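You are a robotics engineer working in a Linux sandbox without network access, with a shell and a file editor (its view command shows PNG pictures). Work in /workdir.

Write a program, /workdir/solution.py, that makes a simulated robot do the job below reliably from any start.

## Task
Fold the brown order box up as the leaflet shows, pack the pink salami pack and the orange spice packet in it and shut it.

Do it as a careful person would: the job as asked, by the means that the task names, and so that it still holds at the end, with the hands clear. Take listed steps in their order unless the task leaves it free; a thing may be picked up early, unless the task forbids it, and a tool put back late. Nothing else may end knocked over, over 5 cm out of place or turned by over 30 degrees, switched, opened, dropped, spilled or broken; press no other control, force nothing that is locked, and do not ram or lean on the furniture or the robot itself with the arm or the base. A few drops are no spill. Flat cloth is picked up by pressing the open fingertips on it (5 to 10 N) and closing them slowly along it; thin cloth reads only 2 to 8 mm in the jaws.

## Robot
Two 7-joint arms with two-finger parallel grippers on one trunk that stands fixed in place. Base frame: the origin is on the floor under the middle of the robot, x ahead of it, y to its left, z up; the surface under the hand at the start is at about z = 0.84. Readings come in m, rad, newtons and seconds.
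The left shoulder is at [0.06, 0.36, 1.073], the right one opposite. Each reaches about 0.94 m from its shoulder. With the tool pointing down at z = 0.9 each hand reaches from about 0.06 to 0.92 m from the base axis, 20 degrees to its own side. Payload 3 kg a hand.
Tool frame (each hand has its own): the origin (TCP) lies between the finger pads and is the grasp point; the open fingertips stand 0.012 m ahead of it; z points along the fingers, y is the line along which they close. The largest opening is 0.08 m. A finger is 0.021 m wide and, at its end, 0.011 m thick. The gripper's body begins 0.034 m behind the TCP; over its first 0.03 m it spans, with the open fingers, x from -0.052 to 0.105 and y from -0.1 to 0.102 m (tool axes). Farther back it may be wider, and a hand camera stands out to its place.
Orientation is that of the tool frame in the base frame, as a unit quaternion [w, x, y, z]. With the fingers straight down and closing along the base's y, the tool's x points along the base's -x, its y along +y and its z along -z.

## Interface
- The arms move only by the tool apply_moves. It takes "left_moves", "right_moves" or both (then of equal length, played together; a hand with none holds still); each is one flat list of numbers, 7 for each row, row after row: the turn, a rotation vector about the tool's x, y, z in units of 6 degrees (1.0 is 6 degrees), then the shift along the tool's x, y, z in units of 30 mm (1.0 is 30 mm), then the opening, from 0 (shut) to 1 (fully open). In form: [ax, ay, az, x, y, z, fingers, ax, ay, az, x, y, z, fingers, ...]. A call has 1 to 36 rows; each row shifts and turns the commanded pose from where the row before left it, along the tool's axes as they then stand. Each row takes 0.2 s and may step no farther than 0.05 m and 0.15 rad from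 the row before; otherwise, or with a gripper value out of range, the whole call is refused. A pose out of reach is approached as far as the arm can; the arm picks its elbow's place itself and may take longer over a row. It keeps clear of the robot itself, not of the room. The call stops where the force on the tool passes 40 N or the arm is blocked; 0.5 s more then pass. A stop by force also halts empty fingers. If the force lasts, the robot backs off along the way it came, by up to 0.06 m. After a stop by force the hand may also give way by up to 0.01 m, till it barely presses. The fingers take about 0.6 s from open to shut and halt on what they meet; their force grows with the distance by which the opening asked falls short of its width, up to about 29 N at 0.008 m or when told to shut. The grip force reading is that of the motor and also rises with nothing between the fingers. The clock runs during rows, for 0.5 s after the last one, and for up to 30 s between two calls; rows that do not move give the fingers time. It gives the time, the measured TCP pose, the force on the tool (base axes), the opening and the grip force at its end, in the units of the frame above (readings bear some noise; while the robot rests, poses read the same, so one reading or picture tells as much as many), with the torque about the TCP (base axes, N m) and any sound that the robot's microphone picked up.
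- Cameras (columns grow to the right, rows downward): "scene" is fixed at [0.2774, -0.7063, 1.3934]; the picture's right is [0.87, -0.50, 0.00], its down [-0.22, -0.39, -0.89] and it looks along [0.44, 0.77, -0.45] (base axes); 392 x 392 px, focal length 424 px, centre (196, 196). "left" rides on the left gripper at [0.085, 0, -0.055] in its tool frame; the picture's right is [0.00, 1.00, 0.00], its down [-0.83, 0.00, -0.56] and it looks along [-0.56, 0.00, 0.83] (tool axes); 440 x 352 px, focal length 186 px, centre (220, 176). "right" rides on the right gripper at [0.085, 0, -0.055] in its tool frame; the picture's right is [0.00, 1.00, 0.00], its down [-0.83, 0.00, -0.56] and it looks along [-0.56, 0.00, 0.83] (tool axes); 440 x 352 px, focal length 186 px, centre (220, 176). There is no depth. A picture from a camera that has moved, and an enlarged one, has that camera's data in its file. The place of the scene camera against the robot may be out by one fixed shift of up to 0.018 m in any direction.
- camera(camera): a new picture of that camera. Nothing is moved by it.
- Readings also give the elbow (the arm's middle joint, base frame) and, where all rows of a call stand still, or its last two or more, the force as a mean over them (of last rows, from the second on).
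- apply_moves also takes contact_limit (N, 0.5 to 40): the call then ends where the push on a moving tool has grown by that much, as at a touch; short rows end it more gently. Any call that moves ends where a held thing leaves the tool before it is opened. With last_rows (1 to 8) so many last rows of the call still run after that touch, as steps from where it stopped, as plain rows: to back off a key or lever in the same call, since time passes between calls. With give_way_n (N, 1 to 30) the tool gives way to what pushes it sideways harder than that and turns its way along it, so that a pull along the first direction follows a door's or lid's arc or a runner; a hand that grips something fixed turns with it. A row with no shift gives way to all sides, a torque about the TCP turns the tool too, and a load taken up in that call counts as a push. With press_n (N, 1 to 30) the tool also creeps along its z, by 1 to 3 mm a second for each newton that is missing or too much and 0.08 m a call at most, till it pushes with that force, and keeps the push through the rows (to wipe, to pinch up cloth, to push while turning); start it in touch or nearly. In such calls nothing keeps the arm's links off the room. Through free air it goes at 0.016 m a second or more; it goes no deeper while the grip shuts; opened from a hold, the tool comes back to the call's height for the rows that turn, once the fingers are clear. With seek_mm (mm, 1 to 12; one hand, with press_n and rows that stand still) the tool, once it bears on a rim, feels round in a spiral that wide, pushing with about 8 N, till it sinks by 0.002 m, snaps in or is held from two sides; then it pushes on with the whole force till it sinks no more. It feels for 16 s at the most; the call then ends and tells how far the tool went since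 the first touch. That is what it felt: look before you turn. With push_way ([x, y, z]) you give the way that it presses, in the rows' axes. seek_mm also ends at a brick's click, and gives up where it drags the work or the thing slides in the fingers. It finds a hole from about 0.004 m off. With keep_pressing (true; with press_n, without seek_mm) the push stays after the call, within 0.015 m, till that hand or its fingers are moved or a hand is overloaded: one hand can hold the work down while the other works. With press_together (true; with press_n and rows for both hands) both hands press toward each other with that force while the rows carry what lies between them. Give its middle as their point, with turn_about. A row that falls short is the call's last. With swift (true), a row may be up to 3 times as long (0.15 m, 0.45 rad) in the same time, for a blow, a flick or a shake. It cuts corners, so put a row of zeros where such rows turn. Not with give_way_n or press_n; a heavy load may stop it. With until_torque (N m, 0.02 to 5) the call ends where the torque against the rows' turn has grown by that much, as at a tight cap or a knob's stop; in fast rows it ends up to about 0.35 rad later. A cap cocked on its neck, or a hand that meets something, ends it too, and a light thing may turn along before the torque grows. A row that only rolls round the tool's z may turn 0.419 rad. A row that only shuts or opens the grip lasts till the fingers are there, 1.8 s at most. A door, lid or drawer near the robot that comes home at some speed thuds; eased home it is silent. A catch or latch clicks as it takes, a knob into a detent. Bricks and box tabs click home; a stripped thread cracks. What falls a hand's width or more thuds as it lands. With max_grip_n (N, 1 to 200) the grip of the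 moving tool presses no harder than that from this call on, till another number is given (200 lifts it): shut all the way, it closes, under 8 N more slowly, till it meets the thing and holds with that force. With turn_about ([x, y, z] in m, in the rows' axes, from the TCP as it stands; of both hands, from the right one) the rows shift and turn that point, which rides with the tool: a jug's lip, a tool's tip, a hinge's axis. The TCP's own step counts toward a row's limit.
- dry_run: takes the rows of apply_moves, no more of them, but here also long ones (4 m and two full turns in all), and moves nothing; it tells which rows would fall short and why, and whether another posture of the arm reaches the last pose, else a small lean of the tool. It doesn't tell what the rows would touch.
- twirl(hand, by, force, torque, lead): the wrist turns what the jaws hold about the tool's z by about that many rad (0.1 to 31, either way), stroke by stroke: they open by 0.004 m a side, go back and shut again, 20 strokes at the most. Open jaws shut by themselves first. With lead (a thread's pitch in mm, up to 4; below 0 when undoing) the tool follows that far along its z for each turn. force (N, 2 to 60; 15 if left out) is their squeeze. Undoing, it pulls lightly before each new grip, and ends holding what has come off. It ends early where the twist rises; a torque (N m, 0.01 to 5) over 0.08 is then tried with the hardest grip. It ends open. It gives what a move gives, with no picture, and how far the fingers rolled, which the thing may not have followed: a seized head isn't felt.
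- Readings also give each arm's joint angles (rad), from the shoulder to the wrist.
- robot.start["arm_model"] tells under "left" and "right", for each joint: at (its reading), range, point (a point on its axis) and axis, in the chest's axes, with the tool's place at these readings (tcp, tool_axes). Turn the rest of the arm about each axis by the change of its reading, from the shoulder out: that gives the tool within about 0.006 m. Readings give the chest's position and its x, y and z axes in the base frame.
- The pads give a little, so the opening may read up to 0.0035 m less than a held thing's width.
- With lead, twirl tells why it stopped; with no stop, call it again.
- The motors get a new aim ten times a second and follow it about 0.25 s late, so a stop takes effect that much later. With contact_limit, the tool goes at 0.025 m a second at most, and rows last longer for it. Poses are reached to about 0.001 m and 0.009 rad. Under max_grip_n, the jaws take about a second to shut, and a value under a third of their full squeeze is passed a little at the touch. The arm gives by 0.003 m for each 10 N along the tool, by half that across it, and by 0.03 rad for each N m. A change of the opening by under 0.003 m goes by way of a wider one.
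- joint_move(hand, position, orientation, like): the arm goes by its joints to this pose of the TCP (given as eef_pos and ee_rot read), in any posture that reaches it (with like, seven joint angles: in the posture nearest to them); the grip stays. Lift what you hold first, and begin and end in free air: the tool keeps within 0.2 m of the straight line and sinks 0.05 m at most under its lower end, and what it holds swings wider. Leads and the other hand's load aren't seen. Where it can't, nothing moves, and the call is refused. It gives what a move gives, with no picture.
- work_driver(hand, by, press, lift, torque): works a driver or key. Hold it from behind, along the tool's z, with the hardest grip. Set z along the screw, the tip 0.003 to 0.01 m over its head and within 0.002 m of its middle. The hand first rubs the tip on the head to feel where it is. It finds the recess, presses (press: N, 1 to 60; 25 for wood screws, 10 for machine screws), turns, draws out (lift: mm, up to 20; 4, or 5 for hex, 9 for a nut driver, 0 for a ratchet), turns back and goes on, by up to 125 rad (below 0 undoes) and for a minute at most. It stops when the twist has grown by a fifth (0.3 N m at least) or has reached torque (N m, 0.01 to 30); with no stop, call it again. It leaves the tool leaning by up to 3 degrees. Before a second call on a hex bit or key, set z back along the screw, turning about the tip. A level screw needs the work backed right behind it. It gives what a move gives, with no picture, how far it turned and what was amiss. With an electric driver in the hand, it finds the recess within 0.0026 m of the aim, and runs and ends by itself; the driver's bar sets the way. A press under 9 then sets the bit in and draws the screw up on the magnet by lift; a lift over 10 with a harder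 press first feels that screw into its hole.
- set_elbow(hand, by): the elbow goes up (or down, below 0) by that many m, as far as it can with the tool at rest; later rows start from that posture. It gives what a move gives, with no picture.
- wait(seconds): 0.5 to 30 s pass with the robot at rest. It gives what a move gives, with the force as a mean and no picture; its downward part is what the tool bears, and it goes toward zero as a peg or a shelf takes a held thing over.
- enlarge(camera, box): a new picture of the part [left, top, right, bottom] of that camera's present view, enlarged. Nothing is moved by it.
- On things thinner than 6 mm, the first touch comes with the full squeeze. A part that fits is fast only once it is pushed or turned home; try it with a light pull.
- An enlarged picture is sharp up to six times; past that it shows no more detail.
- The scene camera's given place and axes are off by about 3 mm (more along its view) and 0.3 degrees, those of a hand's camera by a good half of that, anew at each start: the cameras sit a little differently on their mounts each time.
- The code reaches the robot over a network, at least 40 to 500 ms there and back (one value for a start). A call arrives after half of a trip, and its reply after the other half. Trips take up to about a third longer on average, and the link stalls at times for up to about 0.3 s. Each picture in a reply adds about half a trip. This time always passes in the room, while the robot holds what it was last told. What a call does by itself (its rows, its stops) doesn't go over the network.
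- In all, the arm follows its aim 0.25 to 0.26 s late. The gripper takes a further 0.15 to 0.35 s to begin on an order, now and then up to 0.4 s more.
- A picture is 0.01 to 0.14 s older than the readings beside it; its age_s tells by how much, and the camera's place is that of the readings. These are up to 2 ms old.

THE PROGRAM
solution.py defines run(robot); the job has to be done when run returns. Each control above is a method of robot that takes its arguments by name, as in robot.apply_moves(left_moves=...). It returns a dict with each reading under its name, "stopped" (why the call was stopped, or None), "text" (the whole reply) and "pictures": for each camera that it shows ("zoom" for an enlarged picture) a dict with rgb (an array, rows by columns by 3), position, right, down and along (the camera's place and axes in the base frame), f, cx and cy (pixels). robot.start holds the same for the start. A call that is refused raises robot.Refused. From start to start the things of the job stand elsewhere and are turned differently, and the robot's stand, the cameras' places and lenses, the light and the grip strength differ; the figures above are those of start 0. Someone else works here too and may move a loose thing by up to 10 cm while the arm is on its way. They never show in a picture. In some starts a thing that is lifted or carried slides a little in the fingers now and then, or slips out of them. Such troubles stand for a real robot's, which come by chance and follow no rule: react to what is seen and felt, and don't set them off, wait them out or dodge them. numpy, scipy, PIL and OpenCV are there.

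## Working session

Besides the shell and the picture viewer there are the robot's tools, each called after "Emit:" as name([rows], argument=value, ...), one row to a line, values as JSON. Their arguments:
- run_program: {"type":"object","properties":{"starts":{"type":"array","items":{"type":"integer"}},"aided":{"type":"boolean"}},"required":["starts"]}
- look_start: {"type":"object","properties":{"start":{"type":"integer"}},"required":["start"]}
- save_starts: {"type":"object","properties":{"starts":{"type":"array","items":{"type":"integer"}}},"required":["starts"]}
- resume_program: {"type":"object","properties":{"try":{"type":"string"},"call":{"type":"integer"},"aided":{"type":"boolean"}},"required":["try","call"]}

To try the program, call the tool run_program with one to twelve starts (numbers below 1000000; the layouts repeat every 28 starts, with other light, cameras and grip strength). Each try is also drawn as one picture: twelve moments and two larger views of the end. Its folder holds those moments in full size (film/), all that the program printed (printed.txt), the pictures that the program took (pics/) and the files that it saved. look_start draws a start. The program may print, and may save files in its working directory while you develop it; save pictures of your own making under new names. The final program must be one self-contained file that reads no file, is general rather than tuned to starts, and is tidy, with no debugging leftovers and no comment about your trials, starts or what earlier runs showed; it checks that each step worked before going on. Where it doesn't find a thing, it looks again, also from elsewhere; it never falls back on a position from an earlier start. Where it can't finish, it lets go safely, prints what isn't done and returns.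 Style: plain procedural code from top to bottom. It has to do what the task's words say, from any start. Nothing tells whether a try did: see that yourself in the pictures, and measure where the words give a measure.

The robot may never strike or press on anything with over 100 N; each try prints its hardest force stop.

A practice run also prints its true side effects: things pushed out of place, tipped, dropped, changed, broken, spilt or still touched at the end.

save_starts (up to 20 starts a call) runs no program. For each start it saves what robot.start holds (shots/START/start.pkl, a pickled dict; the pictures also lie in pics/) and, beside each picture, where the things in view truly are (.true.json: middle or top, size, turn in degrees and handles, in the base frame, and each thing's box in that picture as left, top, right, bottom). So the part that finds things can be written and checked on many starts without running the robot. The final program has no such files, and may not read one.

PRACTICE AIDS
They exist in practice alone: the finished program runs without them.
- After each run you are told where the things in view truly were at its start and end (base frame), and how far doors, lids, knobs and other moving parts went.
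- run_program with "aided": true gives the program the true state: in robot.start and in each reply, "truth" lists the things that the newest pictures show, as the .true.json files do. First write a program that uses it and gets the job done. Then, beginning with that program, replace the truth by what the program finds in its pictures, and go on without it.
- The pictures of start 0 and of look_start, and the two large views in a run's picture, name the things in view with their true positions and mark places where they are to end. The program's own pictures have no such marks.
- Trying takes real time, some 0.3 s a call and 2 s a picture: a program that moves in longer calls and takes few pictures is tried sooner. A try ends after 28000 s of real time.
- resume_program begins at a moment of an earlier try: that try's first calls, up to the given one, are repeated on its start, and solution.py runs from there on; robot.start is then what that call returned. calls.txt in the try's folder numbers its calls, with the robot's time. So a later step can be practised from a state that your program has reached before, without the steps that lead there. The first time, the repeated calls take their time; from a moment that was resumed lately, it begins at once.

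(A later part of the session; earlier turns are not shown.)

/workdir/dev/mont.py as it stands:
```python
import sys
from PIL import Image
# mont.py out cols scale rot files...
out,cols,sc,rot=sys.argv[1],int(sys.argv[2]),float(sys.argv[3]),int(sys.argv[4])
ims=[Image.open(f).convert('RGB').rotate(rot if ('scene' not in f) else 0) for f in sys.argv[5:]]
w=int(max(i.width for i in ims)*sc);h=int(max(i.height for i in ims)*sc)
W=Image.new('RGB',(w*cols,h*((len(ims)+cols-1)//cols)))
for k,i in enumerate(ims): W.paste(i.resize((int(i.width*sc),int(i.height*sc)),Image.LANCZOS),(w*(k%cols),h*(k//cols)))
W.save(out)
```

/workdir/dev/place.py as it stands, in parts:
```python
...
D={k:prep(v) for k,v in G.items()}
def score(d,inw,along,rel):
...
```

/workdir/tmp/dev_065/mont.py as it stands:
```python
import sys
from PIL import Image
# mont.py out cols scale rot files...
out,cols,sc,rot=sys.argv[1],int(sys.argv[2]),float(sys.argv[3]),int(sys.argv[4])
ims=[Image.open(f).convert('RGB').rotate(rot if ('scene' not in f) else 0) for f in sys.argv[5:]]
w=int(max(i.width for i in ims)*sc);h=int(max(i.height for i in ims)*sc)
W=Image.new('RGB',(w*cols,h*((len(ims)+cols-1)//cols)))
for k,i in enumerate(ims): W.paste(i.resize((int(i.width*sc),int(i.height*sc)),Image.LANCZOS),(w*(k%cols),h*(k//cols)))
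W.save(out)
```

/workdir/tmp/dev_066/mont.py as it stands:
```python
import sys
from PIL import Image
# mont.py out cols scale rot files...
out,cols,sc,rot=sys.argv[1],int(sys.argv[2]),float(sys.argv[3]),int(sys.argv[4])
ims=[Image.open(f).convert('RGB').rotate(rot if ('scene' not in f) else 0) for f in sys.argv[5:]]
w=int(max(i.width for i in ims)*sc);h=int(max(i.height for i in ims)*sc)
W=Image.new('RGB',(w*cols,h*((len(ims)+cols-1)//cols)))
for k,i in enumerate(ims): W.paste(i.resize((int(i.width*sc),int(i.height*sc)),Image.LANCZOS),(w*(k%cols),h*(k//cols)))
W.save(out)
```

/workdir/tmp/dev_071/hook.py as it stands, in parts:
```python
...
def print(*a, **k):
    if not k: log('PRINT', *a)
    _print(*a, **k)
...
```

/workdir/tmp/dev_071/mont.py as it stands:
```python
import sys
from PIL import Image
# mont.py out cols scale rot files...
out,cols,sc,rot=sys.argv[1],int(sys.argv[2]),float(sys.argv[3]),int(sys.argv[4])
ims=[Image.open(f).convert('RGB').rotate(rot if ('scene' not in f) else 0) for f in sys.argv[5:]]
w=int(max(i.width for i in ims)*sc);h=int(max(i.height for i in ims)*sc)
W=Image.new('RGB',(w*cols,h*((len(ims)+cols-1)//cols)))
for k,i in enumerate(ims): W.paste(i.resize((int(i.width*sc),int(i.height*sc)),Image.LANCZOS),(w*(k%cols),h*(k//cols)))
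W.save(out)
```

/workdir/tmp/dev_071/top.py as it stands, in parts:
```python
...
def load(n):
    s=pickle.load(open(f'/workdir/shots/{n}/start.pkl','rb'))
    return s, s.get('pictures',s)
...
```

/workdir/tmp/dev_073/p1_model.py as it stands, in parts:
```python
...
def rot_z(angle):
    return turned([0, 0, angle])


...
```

```bash
cd /workdir; cat dev/place.py dev/rec.py dev/kin.py; cat dev/build.py; cat dev/hook.py
```

```text
exec(open('/workdir/dev/two.py').read())
import pickle
REC=pickle.load(open('/workdir/tmp/rec.pkl','rb'))
B=45; EDGE=503; TRAY=np.array([624,-251]); LEAF=np.array([781,45])
SH={h:np.array([*(SHOULDER[h]@rot_z(B)[:2,:2]),233]) for h in BOTH}
def hand_cloud(r):
    P=[]
    for n,b in {**BOX,'f1':(-10,10,r['w']/2,r['w']/2+11,0,46),'f2':(-10,10,-r['w']/2-11,-r['w']/2,0,46),'wr':(-50,50,-50,50,120,270)}.items():
        g=np.stack(np.meshgrid(*[np.linspace(b[2*i],b[2*i+1],5 if n=='body' and i==1 else 2) for i in range(3)]),-1).reshape(-1,3); g[:,2]=12-g[:,2]; P.append(g)
    return np.vstack(P)@r['R'].T+r['p']
def card_cloud(s):
    g={**s,'x':0,'y':0,'yaw':0}; c=np.arange(0,len(RIM_PANEL),4); return rim_points(g,c,RIM_PLACE[c])-[0,0,840]
G={}
for r in REC: G.setdefault((r['step'],r['sub']),[]).append(r)
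def prep(rs):
    return dict(p=np.array([r['p'] for r in rs]),R=np.array([r['R'] for r in rs]),h=np.array([r['hand'] for r in rs]),c=np.vstack([hand_cloud(r) for r in rs]+[card_cloud(rs[0]['state']),card_cloud(rs[-1]['state'])]))
D={k:prep(v) for k,v in G.items()}
def score(d,inw,along,rel):
    F=rot_z(rel); o=np.array([EDGE+inw,along,0]); out={}
    for h in BOTH:
        m=d['h']==h
        if not m.any(): continue
        s=(SH[h]-o)@F; loc=np.einsum('ni,nij->nj',d['p'][m]-s,d['R'][m])-[0,0,210]
        dist=np.hypot(np.hypot(loc[:,0],loc[:,1])-88,loc[:,2])
        if h==RIGHT: out['R']=705-dist.max()
        else: out['L']=dist.min()-235
    c=d['c']@F.T+o
    out['leaf']=np.maximum(np.maximum((LEAF[0]+0.45*c[:,2]-c[:,0])*0.9,c[:,1]-LEAF[1]),c[:,2]-265).min()-10
    out['tray']=np.maximum(np.abs(c[:,:2]-TRAY).max(1)-90,c[:,2]-15).min()-8
    return out
GROUPS={'back':[k for k in D if k[0]=='raise_back_wall'],'turnup':[k for k in D if k[1]=='turn_up_front_wall'],'front':[k for k in D if k[1]=='fold_front_wall'],
 'rear':[k for k in D if k[0]=='build_right_side' and k[1] in('hold_front_wall','fold_back_ear','fold_front_ear','lift_side','raise_side')],
 'rroll':[k for k in D if k[0]=='build_right_side' and k[1] not in('hold_front_wall','fold_back_ear','fold_front_ear','lift_side','raise_side')]}
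for s in ('open_lid_wide','build_left_side','prepare_right_wing','prepare_left_wing','prepare_tuck','bring_lid_over','shut_lid'): GROUPS[s]=[k for k in D if k[0]==s]
def total(g,*a):
    o={}
    for k in GROUPS[g]:
        for n,v in score(D[k],*a).items():
            if v<o.get(n,(1e9,))[0]: o[n]=(round(v),k[1])
    return o
if __name__=='__main__':
  for g in GROUPS:
    print('==',g)
    for rel in ((-75,-60,-45,-30,-15) if g=='back' else (-150,-135,-120,-105,-90,-75)):
        need=max(55,88*abs(cos(rel))+46*abs(sin(rel))-5)
        best=max(((min(v[0] for v in total(g,i,a,rel).values()),i,a) for i in np.arange(need,need+(5 if g=='turnup' else 80),15).round() for a in range(-60,140,20)))
        print('  ',rel,best,total(g,best[1],best[2],rel))
"""record all hand poses (box frame) per sub-step -> tmp/rec.pkl"""
exec(open('/workdir/dev/two.py').read())
import traceback,os,pickle
REC=[]
def where():
    f=[s for s in traceback.extract_stack() if s.name not in ('move','grip','push','where','goto','sink_to','swing_to','push_till_felt','<module>','go_near','take_view','look','<listcomp>','pinch','ease_off','release','lift_edge','bear_down')]
    return f[-1].name if f else '?'
def goto(hand,pose,free=False):
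    F=rot_z(state['yaw'])
    if not free: REC.append(dict(step=STEP,sub=where(),hand=hand,p=to_box(pose[0]),R=F.T@pose[1],w=pose[2],state=dict(state)))
    reading[hand].update(place=pose[0].copy(),axes=pose[1],opening=pose[2])
def move(robot,hand,*poses,slack=12,**k):
    for pose in poses:
        goto(hand,pose,slack>50); aim[hand]=pose
    reading[hand]['force']=np.zeros(3)
def carry(robot,hand,goal): pass
def swing_to(robot,hand,pose,posture): goto(hand,pose); aim[hand]=pose
def go_near(robot,hand,pose): move(robot,hand,pose,slack=60)
def push_till_felt(robot,hand,force,way,**k): reading[hand]['force']=-force*(rot_z(state['yaw'])@way)+3*UP
def resync(hand): pass
def sink_to(robot,hand,pose): move(robot,hand,pose)
def require(c,t): pass
def overhang(): return 0
def take_view(robot,hand,pose=None):
    if pose is not None: go_near(robot,hand,pose)
def fit_box(views,expected):
    state.update(expected)
    if STEP in('prepare_right_wing','prepare_left_wing') and expected: state['lid']=-42
    if STEP=='prepare_tuck': state['lid']=-42
    if STEP=='build_right_side' and state['back wall']<60: state['back wall']=54
def pick_up(robot,name): aim[RIGHT]=put([300,50,20],tool(0)); return 0
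def lies_in_box(robot,name,top): return True
class R: Refused=KeyError
scene.update(edge=503,tray=np.array([640,-150]),leaflet=np.array([780,80]),bearing=0)
state.update(dict.fromkeys(CREASES,0)); state.update(x=578,y=180,yaw=-90)
for h in BOTH:
    aim[h]=watch_pose(h); reading[h]=dict(place=aim[h][0],axes=aim[h][1],opening=80,force=np.zeros(3))
for step in STEPS[3:]:
    STEP=step.__name__; step(R)
pickle.dump(REC,open('/workdir/tmp/rec.pkl','wb')); print(len(REC))
"""offline reach / hand-hand clearance check of the steps: kin.py EDGE TRAY_Y LEAFLET_Y [BEARING]"""
exec(open('/workdir/dev/two.py').read())
import traceback,os
Q={}; REP={}
def where():
    f=[s for s in traceback.extract_stack() if s.name not in ('move','grip','push','where','goto','sink_to','swing_to','push_till_felt','<module>','go_near','take_view','look','<listcomp>')]
    return f[-1].name if f else '?'
def goto(hand,pose,free=False):
    q,e=arm.ik(NAME[hand],pose[0]/1000,pose[1],Q[hand],25); 
    if e>2e-3:
        for q0 in ([0,0.6,0.3*hand,1.3,0,1.2,q[6]],[-0.3*hand,1.0,0.9*hand,1.3,-0.8*hand,0.9,q[6]]):
            q2,e2=arm.ik(NAME[hand],pose[0]/1000,pose[1],q0,60)
            if e2<e-1e-3: q,e=q2,e2
    Q[hand]=q
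    r=REP.setdefault((STEP,where(),NAME[hand][0]+('*' if free else '')),dict(err=0,j4=9,j6=9,gap=(999,'',''),leaf=999))
    r['err']=max(r['err'],e*1000); r['j4']=min(r['j4'],q[3]); r['j6']=min(r['j6'],q[5]); r['gap']=min(r['gap'],gap(Q[LEFT],Q[RIGHT]))
    P=cloud(NAME[hand],q)[0]; p=P[:,:3]@rot_z(scene['bearing']); z=p[:,2]-840
    dx=scene['leaflet'][0]+0.35*np.clip(z,0,300)-p[:,0]; dy=p[:,1]-scene['leaflet'][1]
    r['leaf']=min(r['leaf'],(np.maximum(np.maximum(dx,dy),z-300)-P[:,3]).min())
    if os.environ.get('V')==where(): print(STEP,NAME[hand][0],np.round(to_box(pose[0]+12*pose[1][:,2])),np.round(q,1),gap(Q[LEFT],Q[RIGHT]),'cam',np.round(to_box(pose[0]+pose[1]@[110,0,-60])))
    reading[hand].update(place=pose[0].copy(),axes=pose[1],opening=pose[2],joints=q)
def move(robot,hand,*poses,slack=12,**k):
    for pose in poses:
        a=aim[hand]; spin=spin_between(a[1],pose[1]); n=int(np.ceil(max(1,np.linalg.norm(pose[0]-a[0])/50,np.linalg.norm(spin)/15)))
        for t in np.linspace(0,1,n+1)[1:]: goto(hand,(a[0]+(pose[0]-a[0])*t,a[1]@turned(spin*t),pose[2]),slack>50)
        aim[hand]=pose
    reading[hand]['force']=np.zeros(3)
def swing_to(robot,hand,pose,posture):
    Q[hand]=arm.ik(NAME[hand],pose[0]/1000,pose[1],posture,80)[0]; goto(hand,pose); aim[hand]=pose
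def push_till_felt(robot,hand,force,way,**k): reading[hand]['force']=-force*(rot_z(state['yaw'])@way)+3*UP
def resync(hand): pass
def sink_to(robot,hand,pose): move(robot,hand,pose)
def require(c,t): pass
def take_view(robot,hand,pose=None):
    if pose is not None: go_near(robot,hand,pose)
def fit_box(views,expected):
    state.update(expected)
    if STEP=='prepare_right_wing' and expected: state['lid']=-35
    if STEP=='prepare_left_wing' and expected: state['lid']=-35
    if STEP=='prepare_tuck': state['lid']=-40
def search_packet(robot,name): return {n:(scene[n]+[80*(n!=name),0],PDIR) for n in PACKETS}
def find_packets(view): return {}
def lies_in_box(robot,name,top): take_view(robot,RIGHT,view_pose(box_origin(), state['yaw'], 30, 330)); return True
class R: Refused=KeyError
edge,ty,ly=map(float,sys.argv[1:4]); scene.update(edge=edge,tray=np.array([edge+140,ty]),leaflet=np.array([edge+250,ly]),bearing=float(sys.argv[4]) if sys.argv[4:] else 0); PDIR=-60
for n in PACKETS: scene[n]=rot_z(scene['bearing'])[:2,:2]@scene['tray']
state.update(dict.fromkeys(CREASES,0)); state.update(zip(('x','y','yaw'),ready_place())); print('ready',np.round(ready_place()),'work',np.round(work_place(340)),np.round(work_place(240)))
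for h in BOTH:
    Q[h]=np.array(arm.AM[NAME[h]]['at']); p,Rr,_,_=arm.fk(NAME[h],Q[h]); aim[h]=(p*1000,Rr,80); reading[h]=dict(place=p*1000,axes=Rr,opening=80,force=np.zeros(3),joints=Q[h])
STEP='start'; park(R,RIGHT); go_near(R,LEFT,watch_pose(LEFT))
for step in STEPS[3:]:
    STEP=step.__name__; step(R)
for k,r in REP.items():
    if (r['err']>2 and '*' not in k[2]) or r['gap'][0]<25 or r['j6']<0.12 or r['leaf']<15 or (r['j4']<0.75 and '*' not in k[2]): print(*k,'err %.0f j4 %.2f j6 %.2f'%(r['err'],r['j4'],r['j6']),r['gap'],'leaf %.0f'%r['leaf'])
"""build.py [final] [trace] [joints] [noretry] [stop=STEP] [resume=RUN:STEP]"""
import sys, glob, pickle, base64, zlib, py_compile
A=sys.argv[1:]; opt=dict(a.split('=') for a in A if '=' in a)
src='\n'.join(open(f).read().rstrip('\n')+'\n\n' for f in sorted(glob.glob('/workdir/dev/p[0-9]_*.py'))).rstrip('\n')+'\n'
if 'final' not in A:
    res=None
    if 'resume' in opt:
        r,step=opt['resume'].split(':'); d=glob.glob(f'/workdir/runs/{r}*')[0]
        raw=open(f'{d}/at_{step}.pkl','rb').read(); res=(step,base64.b64encode(zlib.compress(raw)).decode())
        print('resume',d.split('/')[-1],'call',pickle.loads(raw)['n'])
    src+=f"\nTRACE={'trace' in A}; JOINTS={'joints' in A}; NO_RETRY={'noretry' in A}; STOP_AT={opt.get('stop')!r}; RESUME={res!r}\n"+open('/workdir/dev/hook.py').read()
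    if 'extra' in opt: src+=open('/workdir/dev/'+opt['extra']).read()
open('/workdir/solution.py','w').write(src); py_compile.compile('/workdir/solution.py',doraise=True)

# ================= dev hook =================
import pickle, base64, sys, time, traceback, zlib
np.set_printoptions(precision=1, suppress=True, linewidth=220)
TR = {}
DEV = dict(n=0, fits=0, t0=time.time(), clock=0)
def log(*a):
    with open('log.txt', 'a') as f: print(*a, file=f)
def short(name):
    if isinstance(name, str): return {'front wall': 'FW', 'back wall': 'BW', 'lid': 'L', 'tuck': 'TF'}.get(name, name)
    return 'LR'[name[1] > 0] + {'front ear': 'FE', 'back ear': 'BE', 'wing': 'W', 'outer wall': 'OW', 'wall top': 'WT', 'inner wall': 'IW'}[name[0]]
def true_name(name):
    if isinstance(name, str): return {'tuck': 'tuck flap'}.get(name, name)
    return NAME[name[1]] + ' ' + {'wing': 'lid wing'}.get(name[0], name[0])
def true_state():
    out = {}
    b = TR.get('brown order box')
    if b and not b.get('old'):
        c = np.array(b['centre'][:2]) * 1000; a = b['yaw']; P = [c]
        for n, l in {'front wall': (0, -46.4), 'back wall': (0, 46.4), 'left outer wall': (-88.3, 0), 'right outer wall': (88.3, 0)}.items():
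            if n in TR and not TR[n].get('old'): P.append(np.array(TR[n]['pivot'][:2]) * 1000 - rot_z(a)[:2, :2] @ l)
        c = np.mean(P, 0); out.update(x=c[0], y=c[1], yaw=a, tilt=b.get('tilt'))
    for name in CREASES:
        t = TR.get(true_name(name))
        if t and not t.get('old') and 'now' in t: out[name] = t['now']
    return out
def angles_text(s, skip_done=True):
    return ' '.join(f'{short(n)}={s[n]:.0f}' for n in CREASES if n in s and abs(s[n]) > 0.9 and not (skip_done and n in done and abs(s[n] - 90) < 4))
def true_text():
    s = true_state(); text = angles_text(s)
    if 'x' in s:
        d = to_box(np.array([s['x'], s['y'], 840]))
        text += f" | box {d[0]:.0f},{d[1]:.0f},{(s['yaw'] - state['yaw'] + 180) % 360 - 180:.0f}" + (f" tilt {s['tilt']}" if s['tilt'] else '')
    for n in ('pink salami pack', 'orange spice packet'):
        if n in TR and not TR[n].get('old'):
            d = to_box(np.array(TR[n]['centre']) * 1000)
            if abs(d[0]) < 150 and abs(d[1]) < 150: text += f" | {n.split()[1]} {d} {(TR[n]['yaw'] - state['yaw'] + 90) % 180 - 90:.0f} t{TR[n].get('tilt')}"
    return text
class Proxy:
    def __init__(self, robot):
        self.robot, self.start, self.Refused = robot, robot.start, robot.Refused
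        self.take(robot.start)
    def take(self, r):
        if 'truth' in r:
            tt = r['truth']; tt = tt['things'] if isinstance(tt, dict) else tt
            for t in TR.values(): t['old'] = True
            for t in tt: TR[t['name'].replace('brown order box ', '')] = dict(t)
        DEV['clock'] = r.get('clock') or DEV['clock']
    def peek(self):
        if 'truth' in self.start:
            DEV['n'] += 1; self.take(self.robot.camera(camera='scene'))
    def __getattr__(self, method):
        def call(**k):
            try: r = getattr(self.robot, method)(**k)
            except self.Refused as e:
                DEV['n'] += 1; log('  REFUSED', method, str(e)[:300]); raise
            DEV['n'] += 1; self.take(r)
            if method in ('apply_moves', 'joint_move'):
                hand = LEFT if 'left_moves' in k or k.get('hand') == 'left' else RIGHT
                n = DEV['n']
                if TRACE: self.peek()
                f = [s for s in traceback.extract_stack() if s.name not in ('call', 'move', 'push', 'grip', 'push_till_felt', 'sink_to')][-1]
                q = r[NAME[hand] + '_ee_rot']; axes = Rotation.from_quat([q[1], q[2], q[3], q[0]]).as_matrix()
                tip = to_box(np.array(r[NAME[hand] + '_eef_pos']) * 1000 + 12 * axes[:, 2])
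                F = np.array(r.get(NAME[hand] + '_mean force', r[NAME[hand] + '_ft_force'])) @ rot_z(state['yaw'])
                ex = [l.replace("hand out of reach, approached as far as the arm can", "OOR")[:170] for l in r['text'].split('\n') if l.strip() and not l.startswith(('left_', 'right_', 'chest', 'clock', 'taken')) and 'force on the tool changed' not in l and 'times;' not in l and 'stops so far' not in l and 'joints allow' not in l]
                log(f" {n} {f.name}:{f.lineno} {NAME[hand][0].upper()} {tip[0]:.0f},{tip[1]:.0f},{tip[2]:.1f} F{F[0]:.0f},{F[1]:.0f},{F[2]:.0f} w{r[NAME[hand] + '_gripper_width'] * 1000:.1f}",
                    ('q' + ','.join(f'{x:.1f}' for x in r[NAME[hand] + '_joint angles'])) if JOINTS else '', '|', true_text() if TRACE else '', *(['!!', ex] if ex else []))
            return r
        return call
_make_view = make_view
def make_view(picture, hand):
    view = _make_view(picture, hand)
    view['raw'] = {k: (np.array(picture[k]) if k != 'rgb' else np.array(picture['rgb'], np.uint8)) for k in ('rgb', 'position', 'right', 'down', 'along', 'f', 'cx', 'cy')}
    return view
_fit_box = fit_box
def fit_box(views, *args, **kw):
    DEV['fits'] += 1; before = dict(state); DEV['robot'].peek(); true = true_state(); t0 = time.time()
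    try: _fit_box(views, *args, **kw)
    finally:
        pickle.dump(dict(views=[(v['raw'], v['hand']) for v in views], args=args, kw=kw, before=before, after=dict(state), true=true, scene=dict(scene), done=set(done), step=DEV.get('step'), reading=dict(reading)),
                    open(f"fit{DEV['fits']:03d}.pkl", 'wb'))
        err = ''
        if 'x' in true: err = f"err {state['x'] - true['x']:.1f},{state['y'] - true['y']:.1f},{(state['yaw'] - true['yaw'] + 180) % 360 - 180:.1f} "
        err += ' '.join(f'{short(n)}{state[n] - true[n]:+.0f}' for n in CREASES if n in true and abs(state[n] - true[n]) > 2.5 and n not in done)
        log(f" FIT{DEV['fits']} {''.join(NAME[v['hand']][0] for v in views)} {state['x']:.0f},{state['y']:.0f},{state['yaw']:.1f} {angles_text(state)} cov{covered(views):.2f} mis{mismatch(views, state):.2f} {time.time() - t0:.1f}s || {err}")
_attempt = attempt
def attempt(robot, step):
    DEV['step'] = step.__name__
    log(f"== {step.__name__} call {DEV['n']} t={DEV['clock']} real {time.time() - DEV['t0']:.0f}s")
    pickle.dump(dict(state=state, scene=scene, aim=aim, done=done, sounds=sounds, reading=reading, n=DEV['n'], fits=DEV['fits']), open(f'at_{step.__name__}.pkl', 'wb'))
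    if step.__name__ == STOP_AT: return False
    ok = _attempt(robot, step)
    if step.__name__ in ('survey', 'calibrate'):
        log('  scene', {k: np.round(v, 1).tolist() for k, v in scene.items()}, 'mount', np.round([state['mount', h, k] for h in BOTH for k in range(6)], 2).tolist(), 'blur %.2f' % state['blur'])
    return ok
_print = print
def print(*a, **k):
    if not k: log('PRINT', *a)
    _print(*a, **k)
_let_go = let_go
def let_go(robot):
    if NO_RETRY: raise SystemExit
    _let_go(robot)
_run = run
_begin = begin
def begin(robot):
    _begin(robot)
    if RESUME:
        saved = pickle.loads(zlib.decompress(base64.b64decode(RESUME[1])))
        state.update(saved['state']); scene.update(saved['scene']); aim.update(saved['aim']); done.update(saved['done']); sounds.extend(saved['sounds'])
        for h in BOTH:
            if h not in reading: reading[h] = saved['reading'][h]
        DEV.update(n=saved['n'], fits=saved['fits'])
        STEPS[:] = STEPS[[s.__name__ for s in STEPS].index(RESUME[0]):]
def run(robot):
    DEV['robot'] = proxy = Proxy(robot)
    if RESUME and 'left_eef_pos' not in robot.start:
        saved = pickle.loads(zlib.decompress(base64.b64decode(RESUME[1]))); reading.update(saved['reading'])
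    try: _run(proxy)
    except SystemExit: pass
    except Exception:
        log(traceback.format_exc()); raise
    log(f"== end call {DEV['n']} t={DEV['clock']} real {time.time() - DEV['t0']:.0f}s")
```

View /workdir/runs/074_start1/pics/000_scene.png

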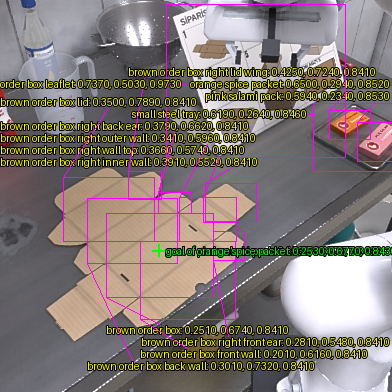

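```bash
cd /workdir; cat dev/two.py dev/arm.py; python3 - <<'E'
import json
d=json.load(open('/workdir/shots/1/pics/000_scene.true.json'))
t=d['things'] if isinstance(d,dict) else d
for x in t:
    if 'order box ' in x['name']: continue
    print(x)
E
ls shots/1/pics
```

```text
"""hand/arm clearance between the two arms"""
import glob,sys
sys.path.insert(0,'/workdir/dev')
exec(''.join(open(f).read()+'\n' for f in sorted(glob.glob('/workdir/dev/p[1-5]_*.py'))))
import arm
BOX={'body':(-22,22,-102,102,46,120),'block':(-52,-30,-25,25,52,95),'cam':(72,110,-15,15,60,97),'stalk':(30,80,-5,5,78,110)}
def cloud(h,q):
    tp,tR,_,_=arm.fk(h,q); P=[];N=[]
    for n,b in BOX.items():
        g=np.stack(np.meshgrid(*[np.linspace(b[2*i],b[2*i+1],max(2,int((b[2*i+1]-b[2*i])/10))) for i in range(3)]),-1).reshape(-1,3)
        g[:,2]=12-g[:,2]; P.append(np.c_[g@tR.T+tp*1000,np.zeros(len(g))]); N+=[n]*len(g)
    s=arm.spheres(h,q); P.append(s[:,:4]*1000); N+=[str(x) for x in s[:,4]]
    return np.vstack(P),N
def gap(ql,qr):
    (a,na),(b,nb)=cloud('left',ql),cloud('right',qr)
    d=np.linalg.norm(a[:,None,:3]-b[None,:,:3],axis=2)-a[:,None,3]-b[None,:,3]; i,j=np.unravel_index(d.argmin(),d.shape); return round(d[i,j]),na[i],nb[j]
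def solve(hand,pose,q0):
    q,e=arm.ik(NAME[hand],pose[0]/1000,pose[1],q0); assert e<3e-3,e; return q
scene.update(height=840.,bearing=0.)
import numpy as np,pickle
from scipy.spatial.transform import Rotation as Rot
s=pickle.load(open('/workdir/shots/14/start.pkl','rb'));AM=s['arm_model'];CH=np.array(s['chest position'])
def fk(h,q):
    m=AM[h];R=np.eye(3);t=CH.copy();P=[];A=[]
    for i in range(7):
        p=np.array(m['point'][i]);a=np.array(m['axis'][i]);a=a/np.linalg.norm(a)
        P.append(R@p+t);A.append(R@a)
        r=Rot.from_rotvec(a*(q[i]-m['at'][i])).as_matrix()
        t=t+R@(p-r@p);R=R@r
    return R@np.array(m['tcp'])+t,R@np.array(m['tool_axes']).T,np.array(P),np.array(A)
def ik(h,p,R,q0,it=60):
    q=np.array(q0,float);lim=np.array(AM[h]['range'])
    for k in range(it):
        tp,tR,P,A=fk(h,q)
        e=np.r_[p-tp,0.3*Rot.from_matrix(R@tR.T).as_rotvec()]
        if np.linalg.norm(e)<2e-4: break
        J=np.r_[np.cross(A,tp-P).T,0.3*A.T]
        n=np.linalg.norm(e); e=e*min(1,0.05/n)
        q=np.clip(q+J.T@np.linalg.solve(J@J.T+1e-4*np.eye(6),e),lim[:,0],lim[:,1])
    tp,tR,P,A=fk(h,q)
    return q,np.linalg.norm(np.r_[p-tp,0.3*Rot.from_matrix(R@tR.T).as_rotvec()])
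def spheres(h,q):
    tp,tR,P,A=fk(h,q);out=[]
    f=A[4]*np.sign(A[4]@(P[4]-P[3]));b=A[5]*(1 if h=='right' else -1);z=tR[:,2]
    def cap(a,c,r,name):
        for t in np.linspace(0,1,max(2,int(np.linalg.norm(c-a)/0.015))): out.append((*(a+(c-a)*t),r,name))
    cap(P[3]-.06*A[3],P[3]+.06*A[3],.06,4);cap(P[4]-.31*f,P[4]-.21*f,.06,5)
    cap(P[4]-.2*f+.07*b,P[4]-.04*f+.08*b,.03,5.5);cap(P[4]+.07*b,P[4]+.071*b,.05,5.7)
    cap(P[4]-.01*b,P[4]+.05*b,.05,6);cap(tp-.26*z,tp-.14*z,.045,7)
    return np.array(out)
def gap(ql,qr):
    a=spheres('left',ql);b=spheres('right',qr)
    d=np.linalg.norm(a[:,None,:3]-b[None,:,:3],axis=2)-a[:,None,3]-b[None,:,3]
    i,j=np.unravel_index(d.argmin(),d.shape);return d[i,j]*1000,a[i,4],b[j,4]
{'name': 'brown order box', 'centre': [0.251, 0.674, 0.841], 'size': [0.176, 0.093, 0.003], 'yaw': -41.0, 'tilt': 0, 'foot_top_z': [0.84, 0.843], 'box': [106, 213, 213, 297]}
{'name': 'pink salami pack', 'centre': [0.594, 0.234, 0.853], 'size': [0.11, 0.048, 0.018], 'yaw': -36.0, 'tilt': 0, 'foot_top_z': [0.844, 0.862], 'box': [357, 122, 392, 161]}
{'name': 'orange spice packet', 'centre': [0.65, 0.294, 0.852], 'size': [0.085, 0.046, 0.017], 'yaw': -45.0, 'tilt': 0, 'foot_top_z': [0.844, 0.861], 'box': [329, 110, 370, 139]}
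{'name': 'small steel tray', 'centre': [0.619, 0.264, 0.846], 'size': [0.17, 0.17, 0.012], 'yaw': -40.0, 'tilt': 0, 'foot_top_z': [0.84, 0.852], 'box': [313, 103, 392, 171]}
000_left.json
000_left.png
000_left.true.json
000_right.json
000_right.png
000_right.true.json
000_scene.json
000_scene.png
000_scene.true.json
```

```bash
cd /workdir; for d in runs/073_*; do grep -m1 "  scene" $d/log.txt | python3 -c "
import sys,re,ast
l=sys.stdin.read(); s=ast.literal_eval(l[l.index('{'):l.index('}')+1]); print('$d'[5:], 'edge',s['edge'],'bear',s['bearing'],'tray',s['tray'],'leaf',s['leaflet'], 'FALLBACK' if abs(s['leaflet'][0]-s['edge']-240)<0.2 else '')"; tail -1 $d/log.txt; done; ls -d runs/06[3-9]* | tr '\n' ' '; for d in runs/064* runs/063*; do tail -1 $d/log.txt; done; cat dev/t_leaf.py | head -40
```

```text
073_start107 edge 602.5 bear -0.3 tray [754.3, -249.3] leaf [881.2, 86.1] 
== end call 402 t=819.6 real 1862s
073_start47 edge 502.8 bear -0.1 tray [638.3, -144.3] leaf [782.8, 66.5] 
== end call 408 t=766.5 real 1766s
073_start48 edge 502.6 bear -0.4 tray [659.4, -219.5] leaf [781.2, 23.5] 
== end call 408 t=775.3 real 1786s
073_start52 edge 502.8 bear 0.4 tray [636.8, -118.0] leaf [782.4, 106.7] 
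== end call 417 t=898.4 real 1999s
073_start53 edge 502.3 bear -0.4 tray [631.8, -218.5] leaf [781.3, 72.6] 
== end call 433 t=855.6 real 1863s
073_start55 edge 502.8 bear -0.2 tray [657.3, -160.5] leaf [784.7, 69.7] 
== end call 400 t=746.1 real 1745s
073_start62 edge 552.5 bear 0.3 tray [686.6, -128.1] leaf [815.8, 125.9] 
== end call 433 t=957.2 real 2044s
073_start65 edge 502.1 bear 0.4 tray [644.5, -146.6] leaf [785.7, 165.5] 
== end call 411 t=761.0 real 1738s
073_start67 edge 501.6 bear -0.2 tray [639.4, -243.6] leaf [764.4, 86.6] 
== end call 413 t=813.5 real 1825s
073_start71 edge 552.0 bear -0.1 tray [650.7, -192.8] leaf [816.7, 129.1] 
== end call 429 t=886.8 real 1951s
073_start77 edge 503.2 bear 0.8 tray [635.8, -67.4] leaf [771.4, 174.5] 
== end call 432 t=866.5 real 1912s
073_start92 edge 503.3 bear 0.5 tray [644.4, -82.6] leaf [782.5, 159.3] 
== end call 465 t=936.2 real 1984s
runs/063_start0 runs/063_start14 runs/063_start22 runs/063_start23 runs/063_start7 runs/063_start8 runs/064_start14 runs/065_start0 runs/065_start14 runs/065_start17 runs/065_start21 runs/065_start22 runs/065_start23 runs/065_start6 runs/065_start7 runs/065_start8 runs/066_start1 runs/066_start10 runs/066_start13 runs/066_start16 runs/066_start17 runs/066_start2 runs/066_start23 runs/066_start25 runs/066_start26 runs/066_start4 runs/066_start5 runs/066_start9 runs/067_start10 runs/067_start11 runs/067_start12 runs/067_start15 runs/067_start18 runs/067_start19 runs/067_start20 runs/067_start24 runs/067_start25 runs/067_start27 runs/067_start3 runs/067_start9 runs/068_start10 runs/069_start0 runs/069_start10 runs/069_start11 runs/069_start14 runs/069_start15 runs/069_start18 runs/069_start25 runs/069_start27 runs/069_start3 runs/069_start6 runs/069_start7 runs/069_start8 == end call 579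 t=579.9 real 1034s
== end call 666 t=695.4 real 2206s
== end call 701 t=705.5 real 2139s
== end call 739 t=983.7 real 2854s
== end call 561 t=598.0 real 1696s
== end call 733 t=762.3 real 2284s
== end call 674 t=891.1 real 2660s
exec(open('/workdir/dev/fitlib.py').read())
import json
from PIL import Image
def cases():
    for d in sorted(glob.glob('/workdir/runs/06[5-9]_*')+glob.glob('/workdir/runs/07*_*')):
        try: at=pickle.load(open(d+'/at_lay_blank_ready.pkl','rb'))
        except Exception: continue
        for f in sorted(glob.glob(d+'/pics/*_right.json')):
            j=json.load(open(f))
            if abs(j['position'][2]-1.17)<0.01 and j['along'][0]>0.6 and int(f.split('/')[-1][:3])>10:
                j['rgb']=np.array(Image.open(f[:-4]+'png').convert('RGB')); break
        else: continue
        scene.clear(); scene.update(at['scene']); state.clear(); state.update(at['state'])
        yield d, make_view(j,RIGHT), j
if __name__=='__main__':
  seen=set()
  for d,view,j in cases():
    s=int(d.split('start')[1]); 
    if (s%28) in seen and s<28: continue
    seen.add(s%28)
    frame=rot_z(scene['bearing'])
    box_mask = cv2.dilate(silhouette(view, state), np.ones((11, 11), np.uint8))
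    dr=[unproject(view, p, 0) @ frame for p in blobs(view['card'] & ~box_mask, 150)]
    print(s%28,s,'tray y %.0f'%scene['tray'][1],'est',scene['leaflet'].round(),' | '.join(f"{p[:,0].min()-scene['edge']:.0f} {p[:,1].min():.0f}..{p[:,1].max():.0f}" for p in sorted(dr,key=lambda p:p[:,1].max()) if p[:,0].min()-scene['edge']<380))
```

```bash
cd /workdir; cat > dev/pl2.py <<'E'
__name__='x'
exec(open('/workdir/dev/place.py').read())
import sys
for a in sys.argv[1:]:
    rel,i,al=map(float,a.split(','))
    print('=====',rel,i,al,'base',(rot_z(45)@[503+i,al,0]).round())
    for k in D:
        if k[0]=='raise_back_wall' or k[0].startswith('pack'): continue
        s=score(D[k],i,al,rel)
        bad={n:round(v) for n,v in s.items() if v<10}
        if bad: print('  ',k,bad)
E
python3 dev/pl2.py -135,105,20 -120,100,30 -135,105,-20; python3 - <<'E'
import pickle,numpy as np
s=pickle.load(open('/workdir/shots/1/start.pkl','rb'))
m=s['arm_model']['left']
for k in m: print(k,np.round(m[k],3).tolist())
E
```

```text
===== -135.0 105.0 20.0 base [416. 444.   0.]
   ('fold_front_wall', 'fold_front_wall') {'L': -60}
   ('build_right_side', 'fold_back_ear') {'R': 5, 'tray': 7}
   ('build_right_side', 'fold_front_ear') {'R': 7}
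   ('build_right_side', 'hold_back_wall_upright') {'leaf': 4}
   ('build_right_side', 'roll_side') {'R': 4}
   ('build_right_side', 'build_right_side') {'R': -4}
   ('build_right_side', 'seat_side_wall') {'R': -4}
   ('open_lid_wide', 'open_lid_wide') {'R': -7, 'leaf': -55}
   ('build_left_side', 'fold_back_ear') {'leaf': -6}
   ('prepare_right_wing', 'take_side_wall') {'L': -2}
   ('prepare_right_wing', 'fold_wing') {'R': -21}
   ('prepare_right_wing', 'prepare_right_wing') {'L': -3}
   ('prepare_left_wing', 'fold_wing') {'leaf': -31}
   ('bring_lid_over', 'push_lid_over') {'L': -16}
===== -120.0 100.0 30.0 base [405. 448.   0.]
   ('fold_front_wall', 'turn_up_front_wall') {'R': 2, 'tray': -12}
   ('fold_front_wall', 'fold_front_wall') {'L': -81, 'tray': -12}
   ('build_right_side', 'hold_front_wall') {'tray': -12}
   ('build_right_side', 'fold_back_ear') {'R': -5, 'tray': -12}
   ('build_right_side', 'fold_front_ear') {'R': 2, 'tray': -12}
   ('build_right_side', 'lift_side') {'tray': -12}
   ('build_right_side', 'raise_side') {'tray': -12}
   ('build_right_side', 'hold_back_wall_upright') {'leaf': -7}
   ('build_right_side', 'roll_side') {'R': 5}
   ('build_right_side', 'build_right_side') {'R': -12}
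   ('build_right_side', 'seat_side_wall') {'R': -12}
   ('open_lid_wide', 'open_lid_wide') {'R': -16, 'leaf': -59}
   ('build_left_side', 'fold_front_ear') {'L': -14}
   ('prepare_right_wing', 'take_side_wall') {'L': -39}
   ('prepare_right_wing', 'fold_wing') {'R': -42}
   ('prepare_right_wing', 'prepare_right_wing') {'L': -39}
   ('prepare_left_wing', 'fold_wing') {'leaf': 1}
   ('prepare_tuck', 'fold_tuck') {'leaf': -1}
   ('bring_lid_over', 'push_lid_over') {'L': -47}
   ('shut_lid', 'sink_tuck') {'L': 3}
   ('shut_lid', 'press_lid_down') {'L': -4}
===== -135.0 105.0 -20.0 base [444. 416.   0.]
   ('fold_front_wall', 'turn_up_front_wall') {'tray': -3}
   ('fold_front_wall', 'fold_front_wall') {'L': -43, 'tray': -3}
   ('build_right_side', 'hold_front_wall') {'tray': -3}
   ('build_right_side', 'fold_back_ear') {'tray': -3}
   ('build_right_side', 'fold_front_ear') {'tray': -3}
   ('build_right_side', 'lift_side') {'tray': -3}
   ('build_right_side', 'raise_side') {'tray': -3}
   ('build_right_side', 'hold_back_wall_upright') {'leaf': 4}
   ('build_right_side', 'build_right_side') {'R': 8}
   ('build_right_side', 'seat_side_wall') {'R': 8}
   ('open_lid_wide', 'open_lid_wide') {'R': 5, 'leaf': -56}
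   ('build_left_side', 'fold_back_ear') {'leaf': -36}
   ('prepare_right_wing', 'take_side_wall') {'L': 8}
   ('prepare_right_wing', 'fold_wing') {'R': -11}
   ('prepare_right_wing', 'prepare_right_wing') {'L': 8}
   ('prepare_left_wing', 'fold_wing') {'leaf': -54}
   ('bring_lid_over', 'push_lid_over') {'L': -4}
at [-0.351, -0.523, -0.038, 2.387, -0.02, 1.278, -0.378]
range [[-2.862, 2.862], [-1.728, 1.728], [-2.862, 2.862], [0.105, 3.037], [-2.862, 2.862], [-0.576, 3.124], [-3.648, 2.077]]
point [[0.06, 0.36, 0.0], [0.06, 0.36, 0.0], [-0.088, 0.306, 0.274], [-0.022, 0.333, 0.315], [0.341, 0.479, 0.283], [0.341, 0.479, 0.283], [0.423, 0.511, 0.176]]
axis [[0.0, 0.0, -1.0], [-0.344, 0.939, 0.0], [0.469, 0.172, -0.866], [-0.374, 0.927, -0.019], [-0.89, -0.353, 0.289], [-0.369, 0.93, 0.0], [0.0, 0.0, 1.0]]Traceback (most recent call last):
  File "<stdin>", line 4, in <module>
    return _wrapfunc(a, 'round', decimals=decimals, out=out)
    return _wrapit(obj, method, *args, **kwds)
    result = getattr(arr, method)(*args, **kwds)
numpy._core._exceptions._UFuncOutputCastingError: Cannot cast ufunc 'multiply' output from dtype('float64') to dtype('bool') with casting rule 'same_kind'
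```

```bash
cd /workdir; python3 dev/mont.py tmp/l1.png 2 2 0 shots/1/pics/000_left.png shots/1/pics/000_right.png 2>&1 | tail -2; ls runs/066_start1; ls runs/066_start1/film | head -20
```

```text
at_survey.pkl
calls.txt
film
film.png
fit001.pkl
fit002.pkl
fit003.pkl
log.txt
pics
printed.txt
solution.py
00_0s.png
01_17s.png
02_27s.png
03_46s.png
04_57s.png
05_74s.png
06_80s.png
07_100s.png
08_115s.png
09_128s.png
10_131s.png
11_139s.png
```

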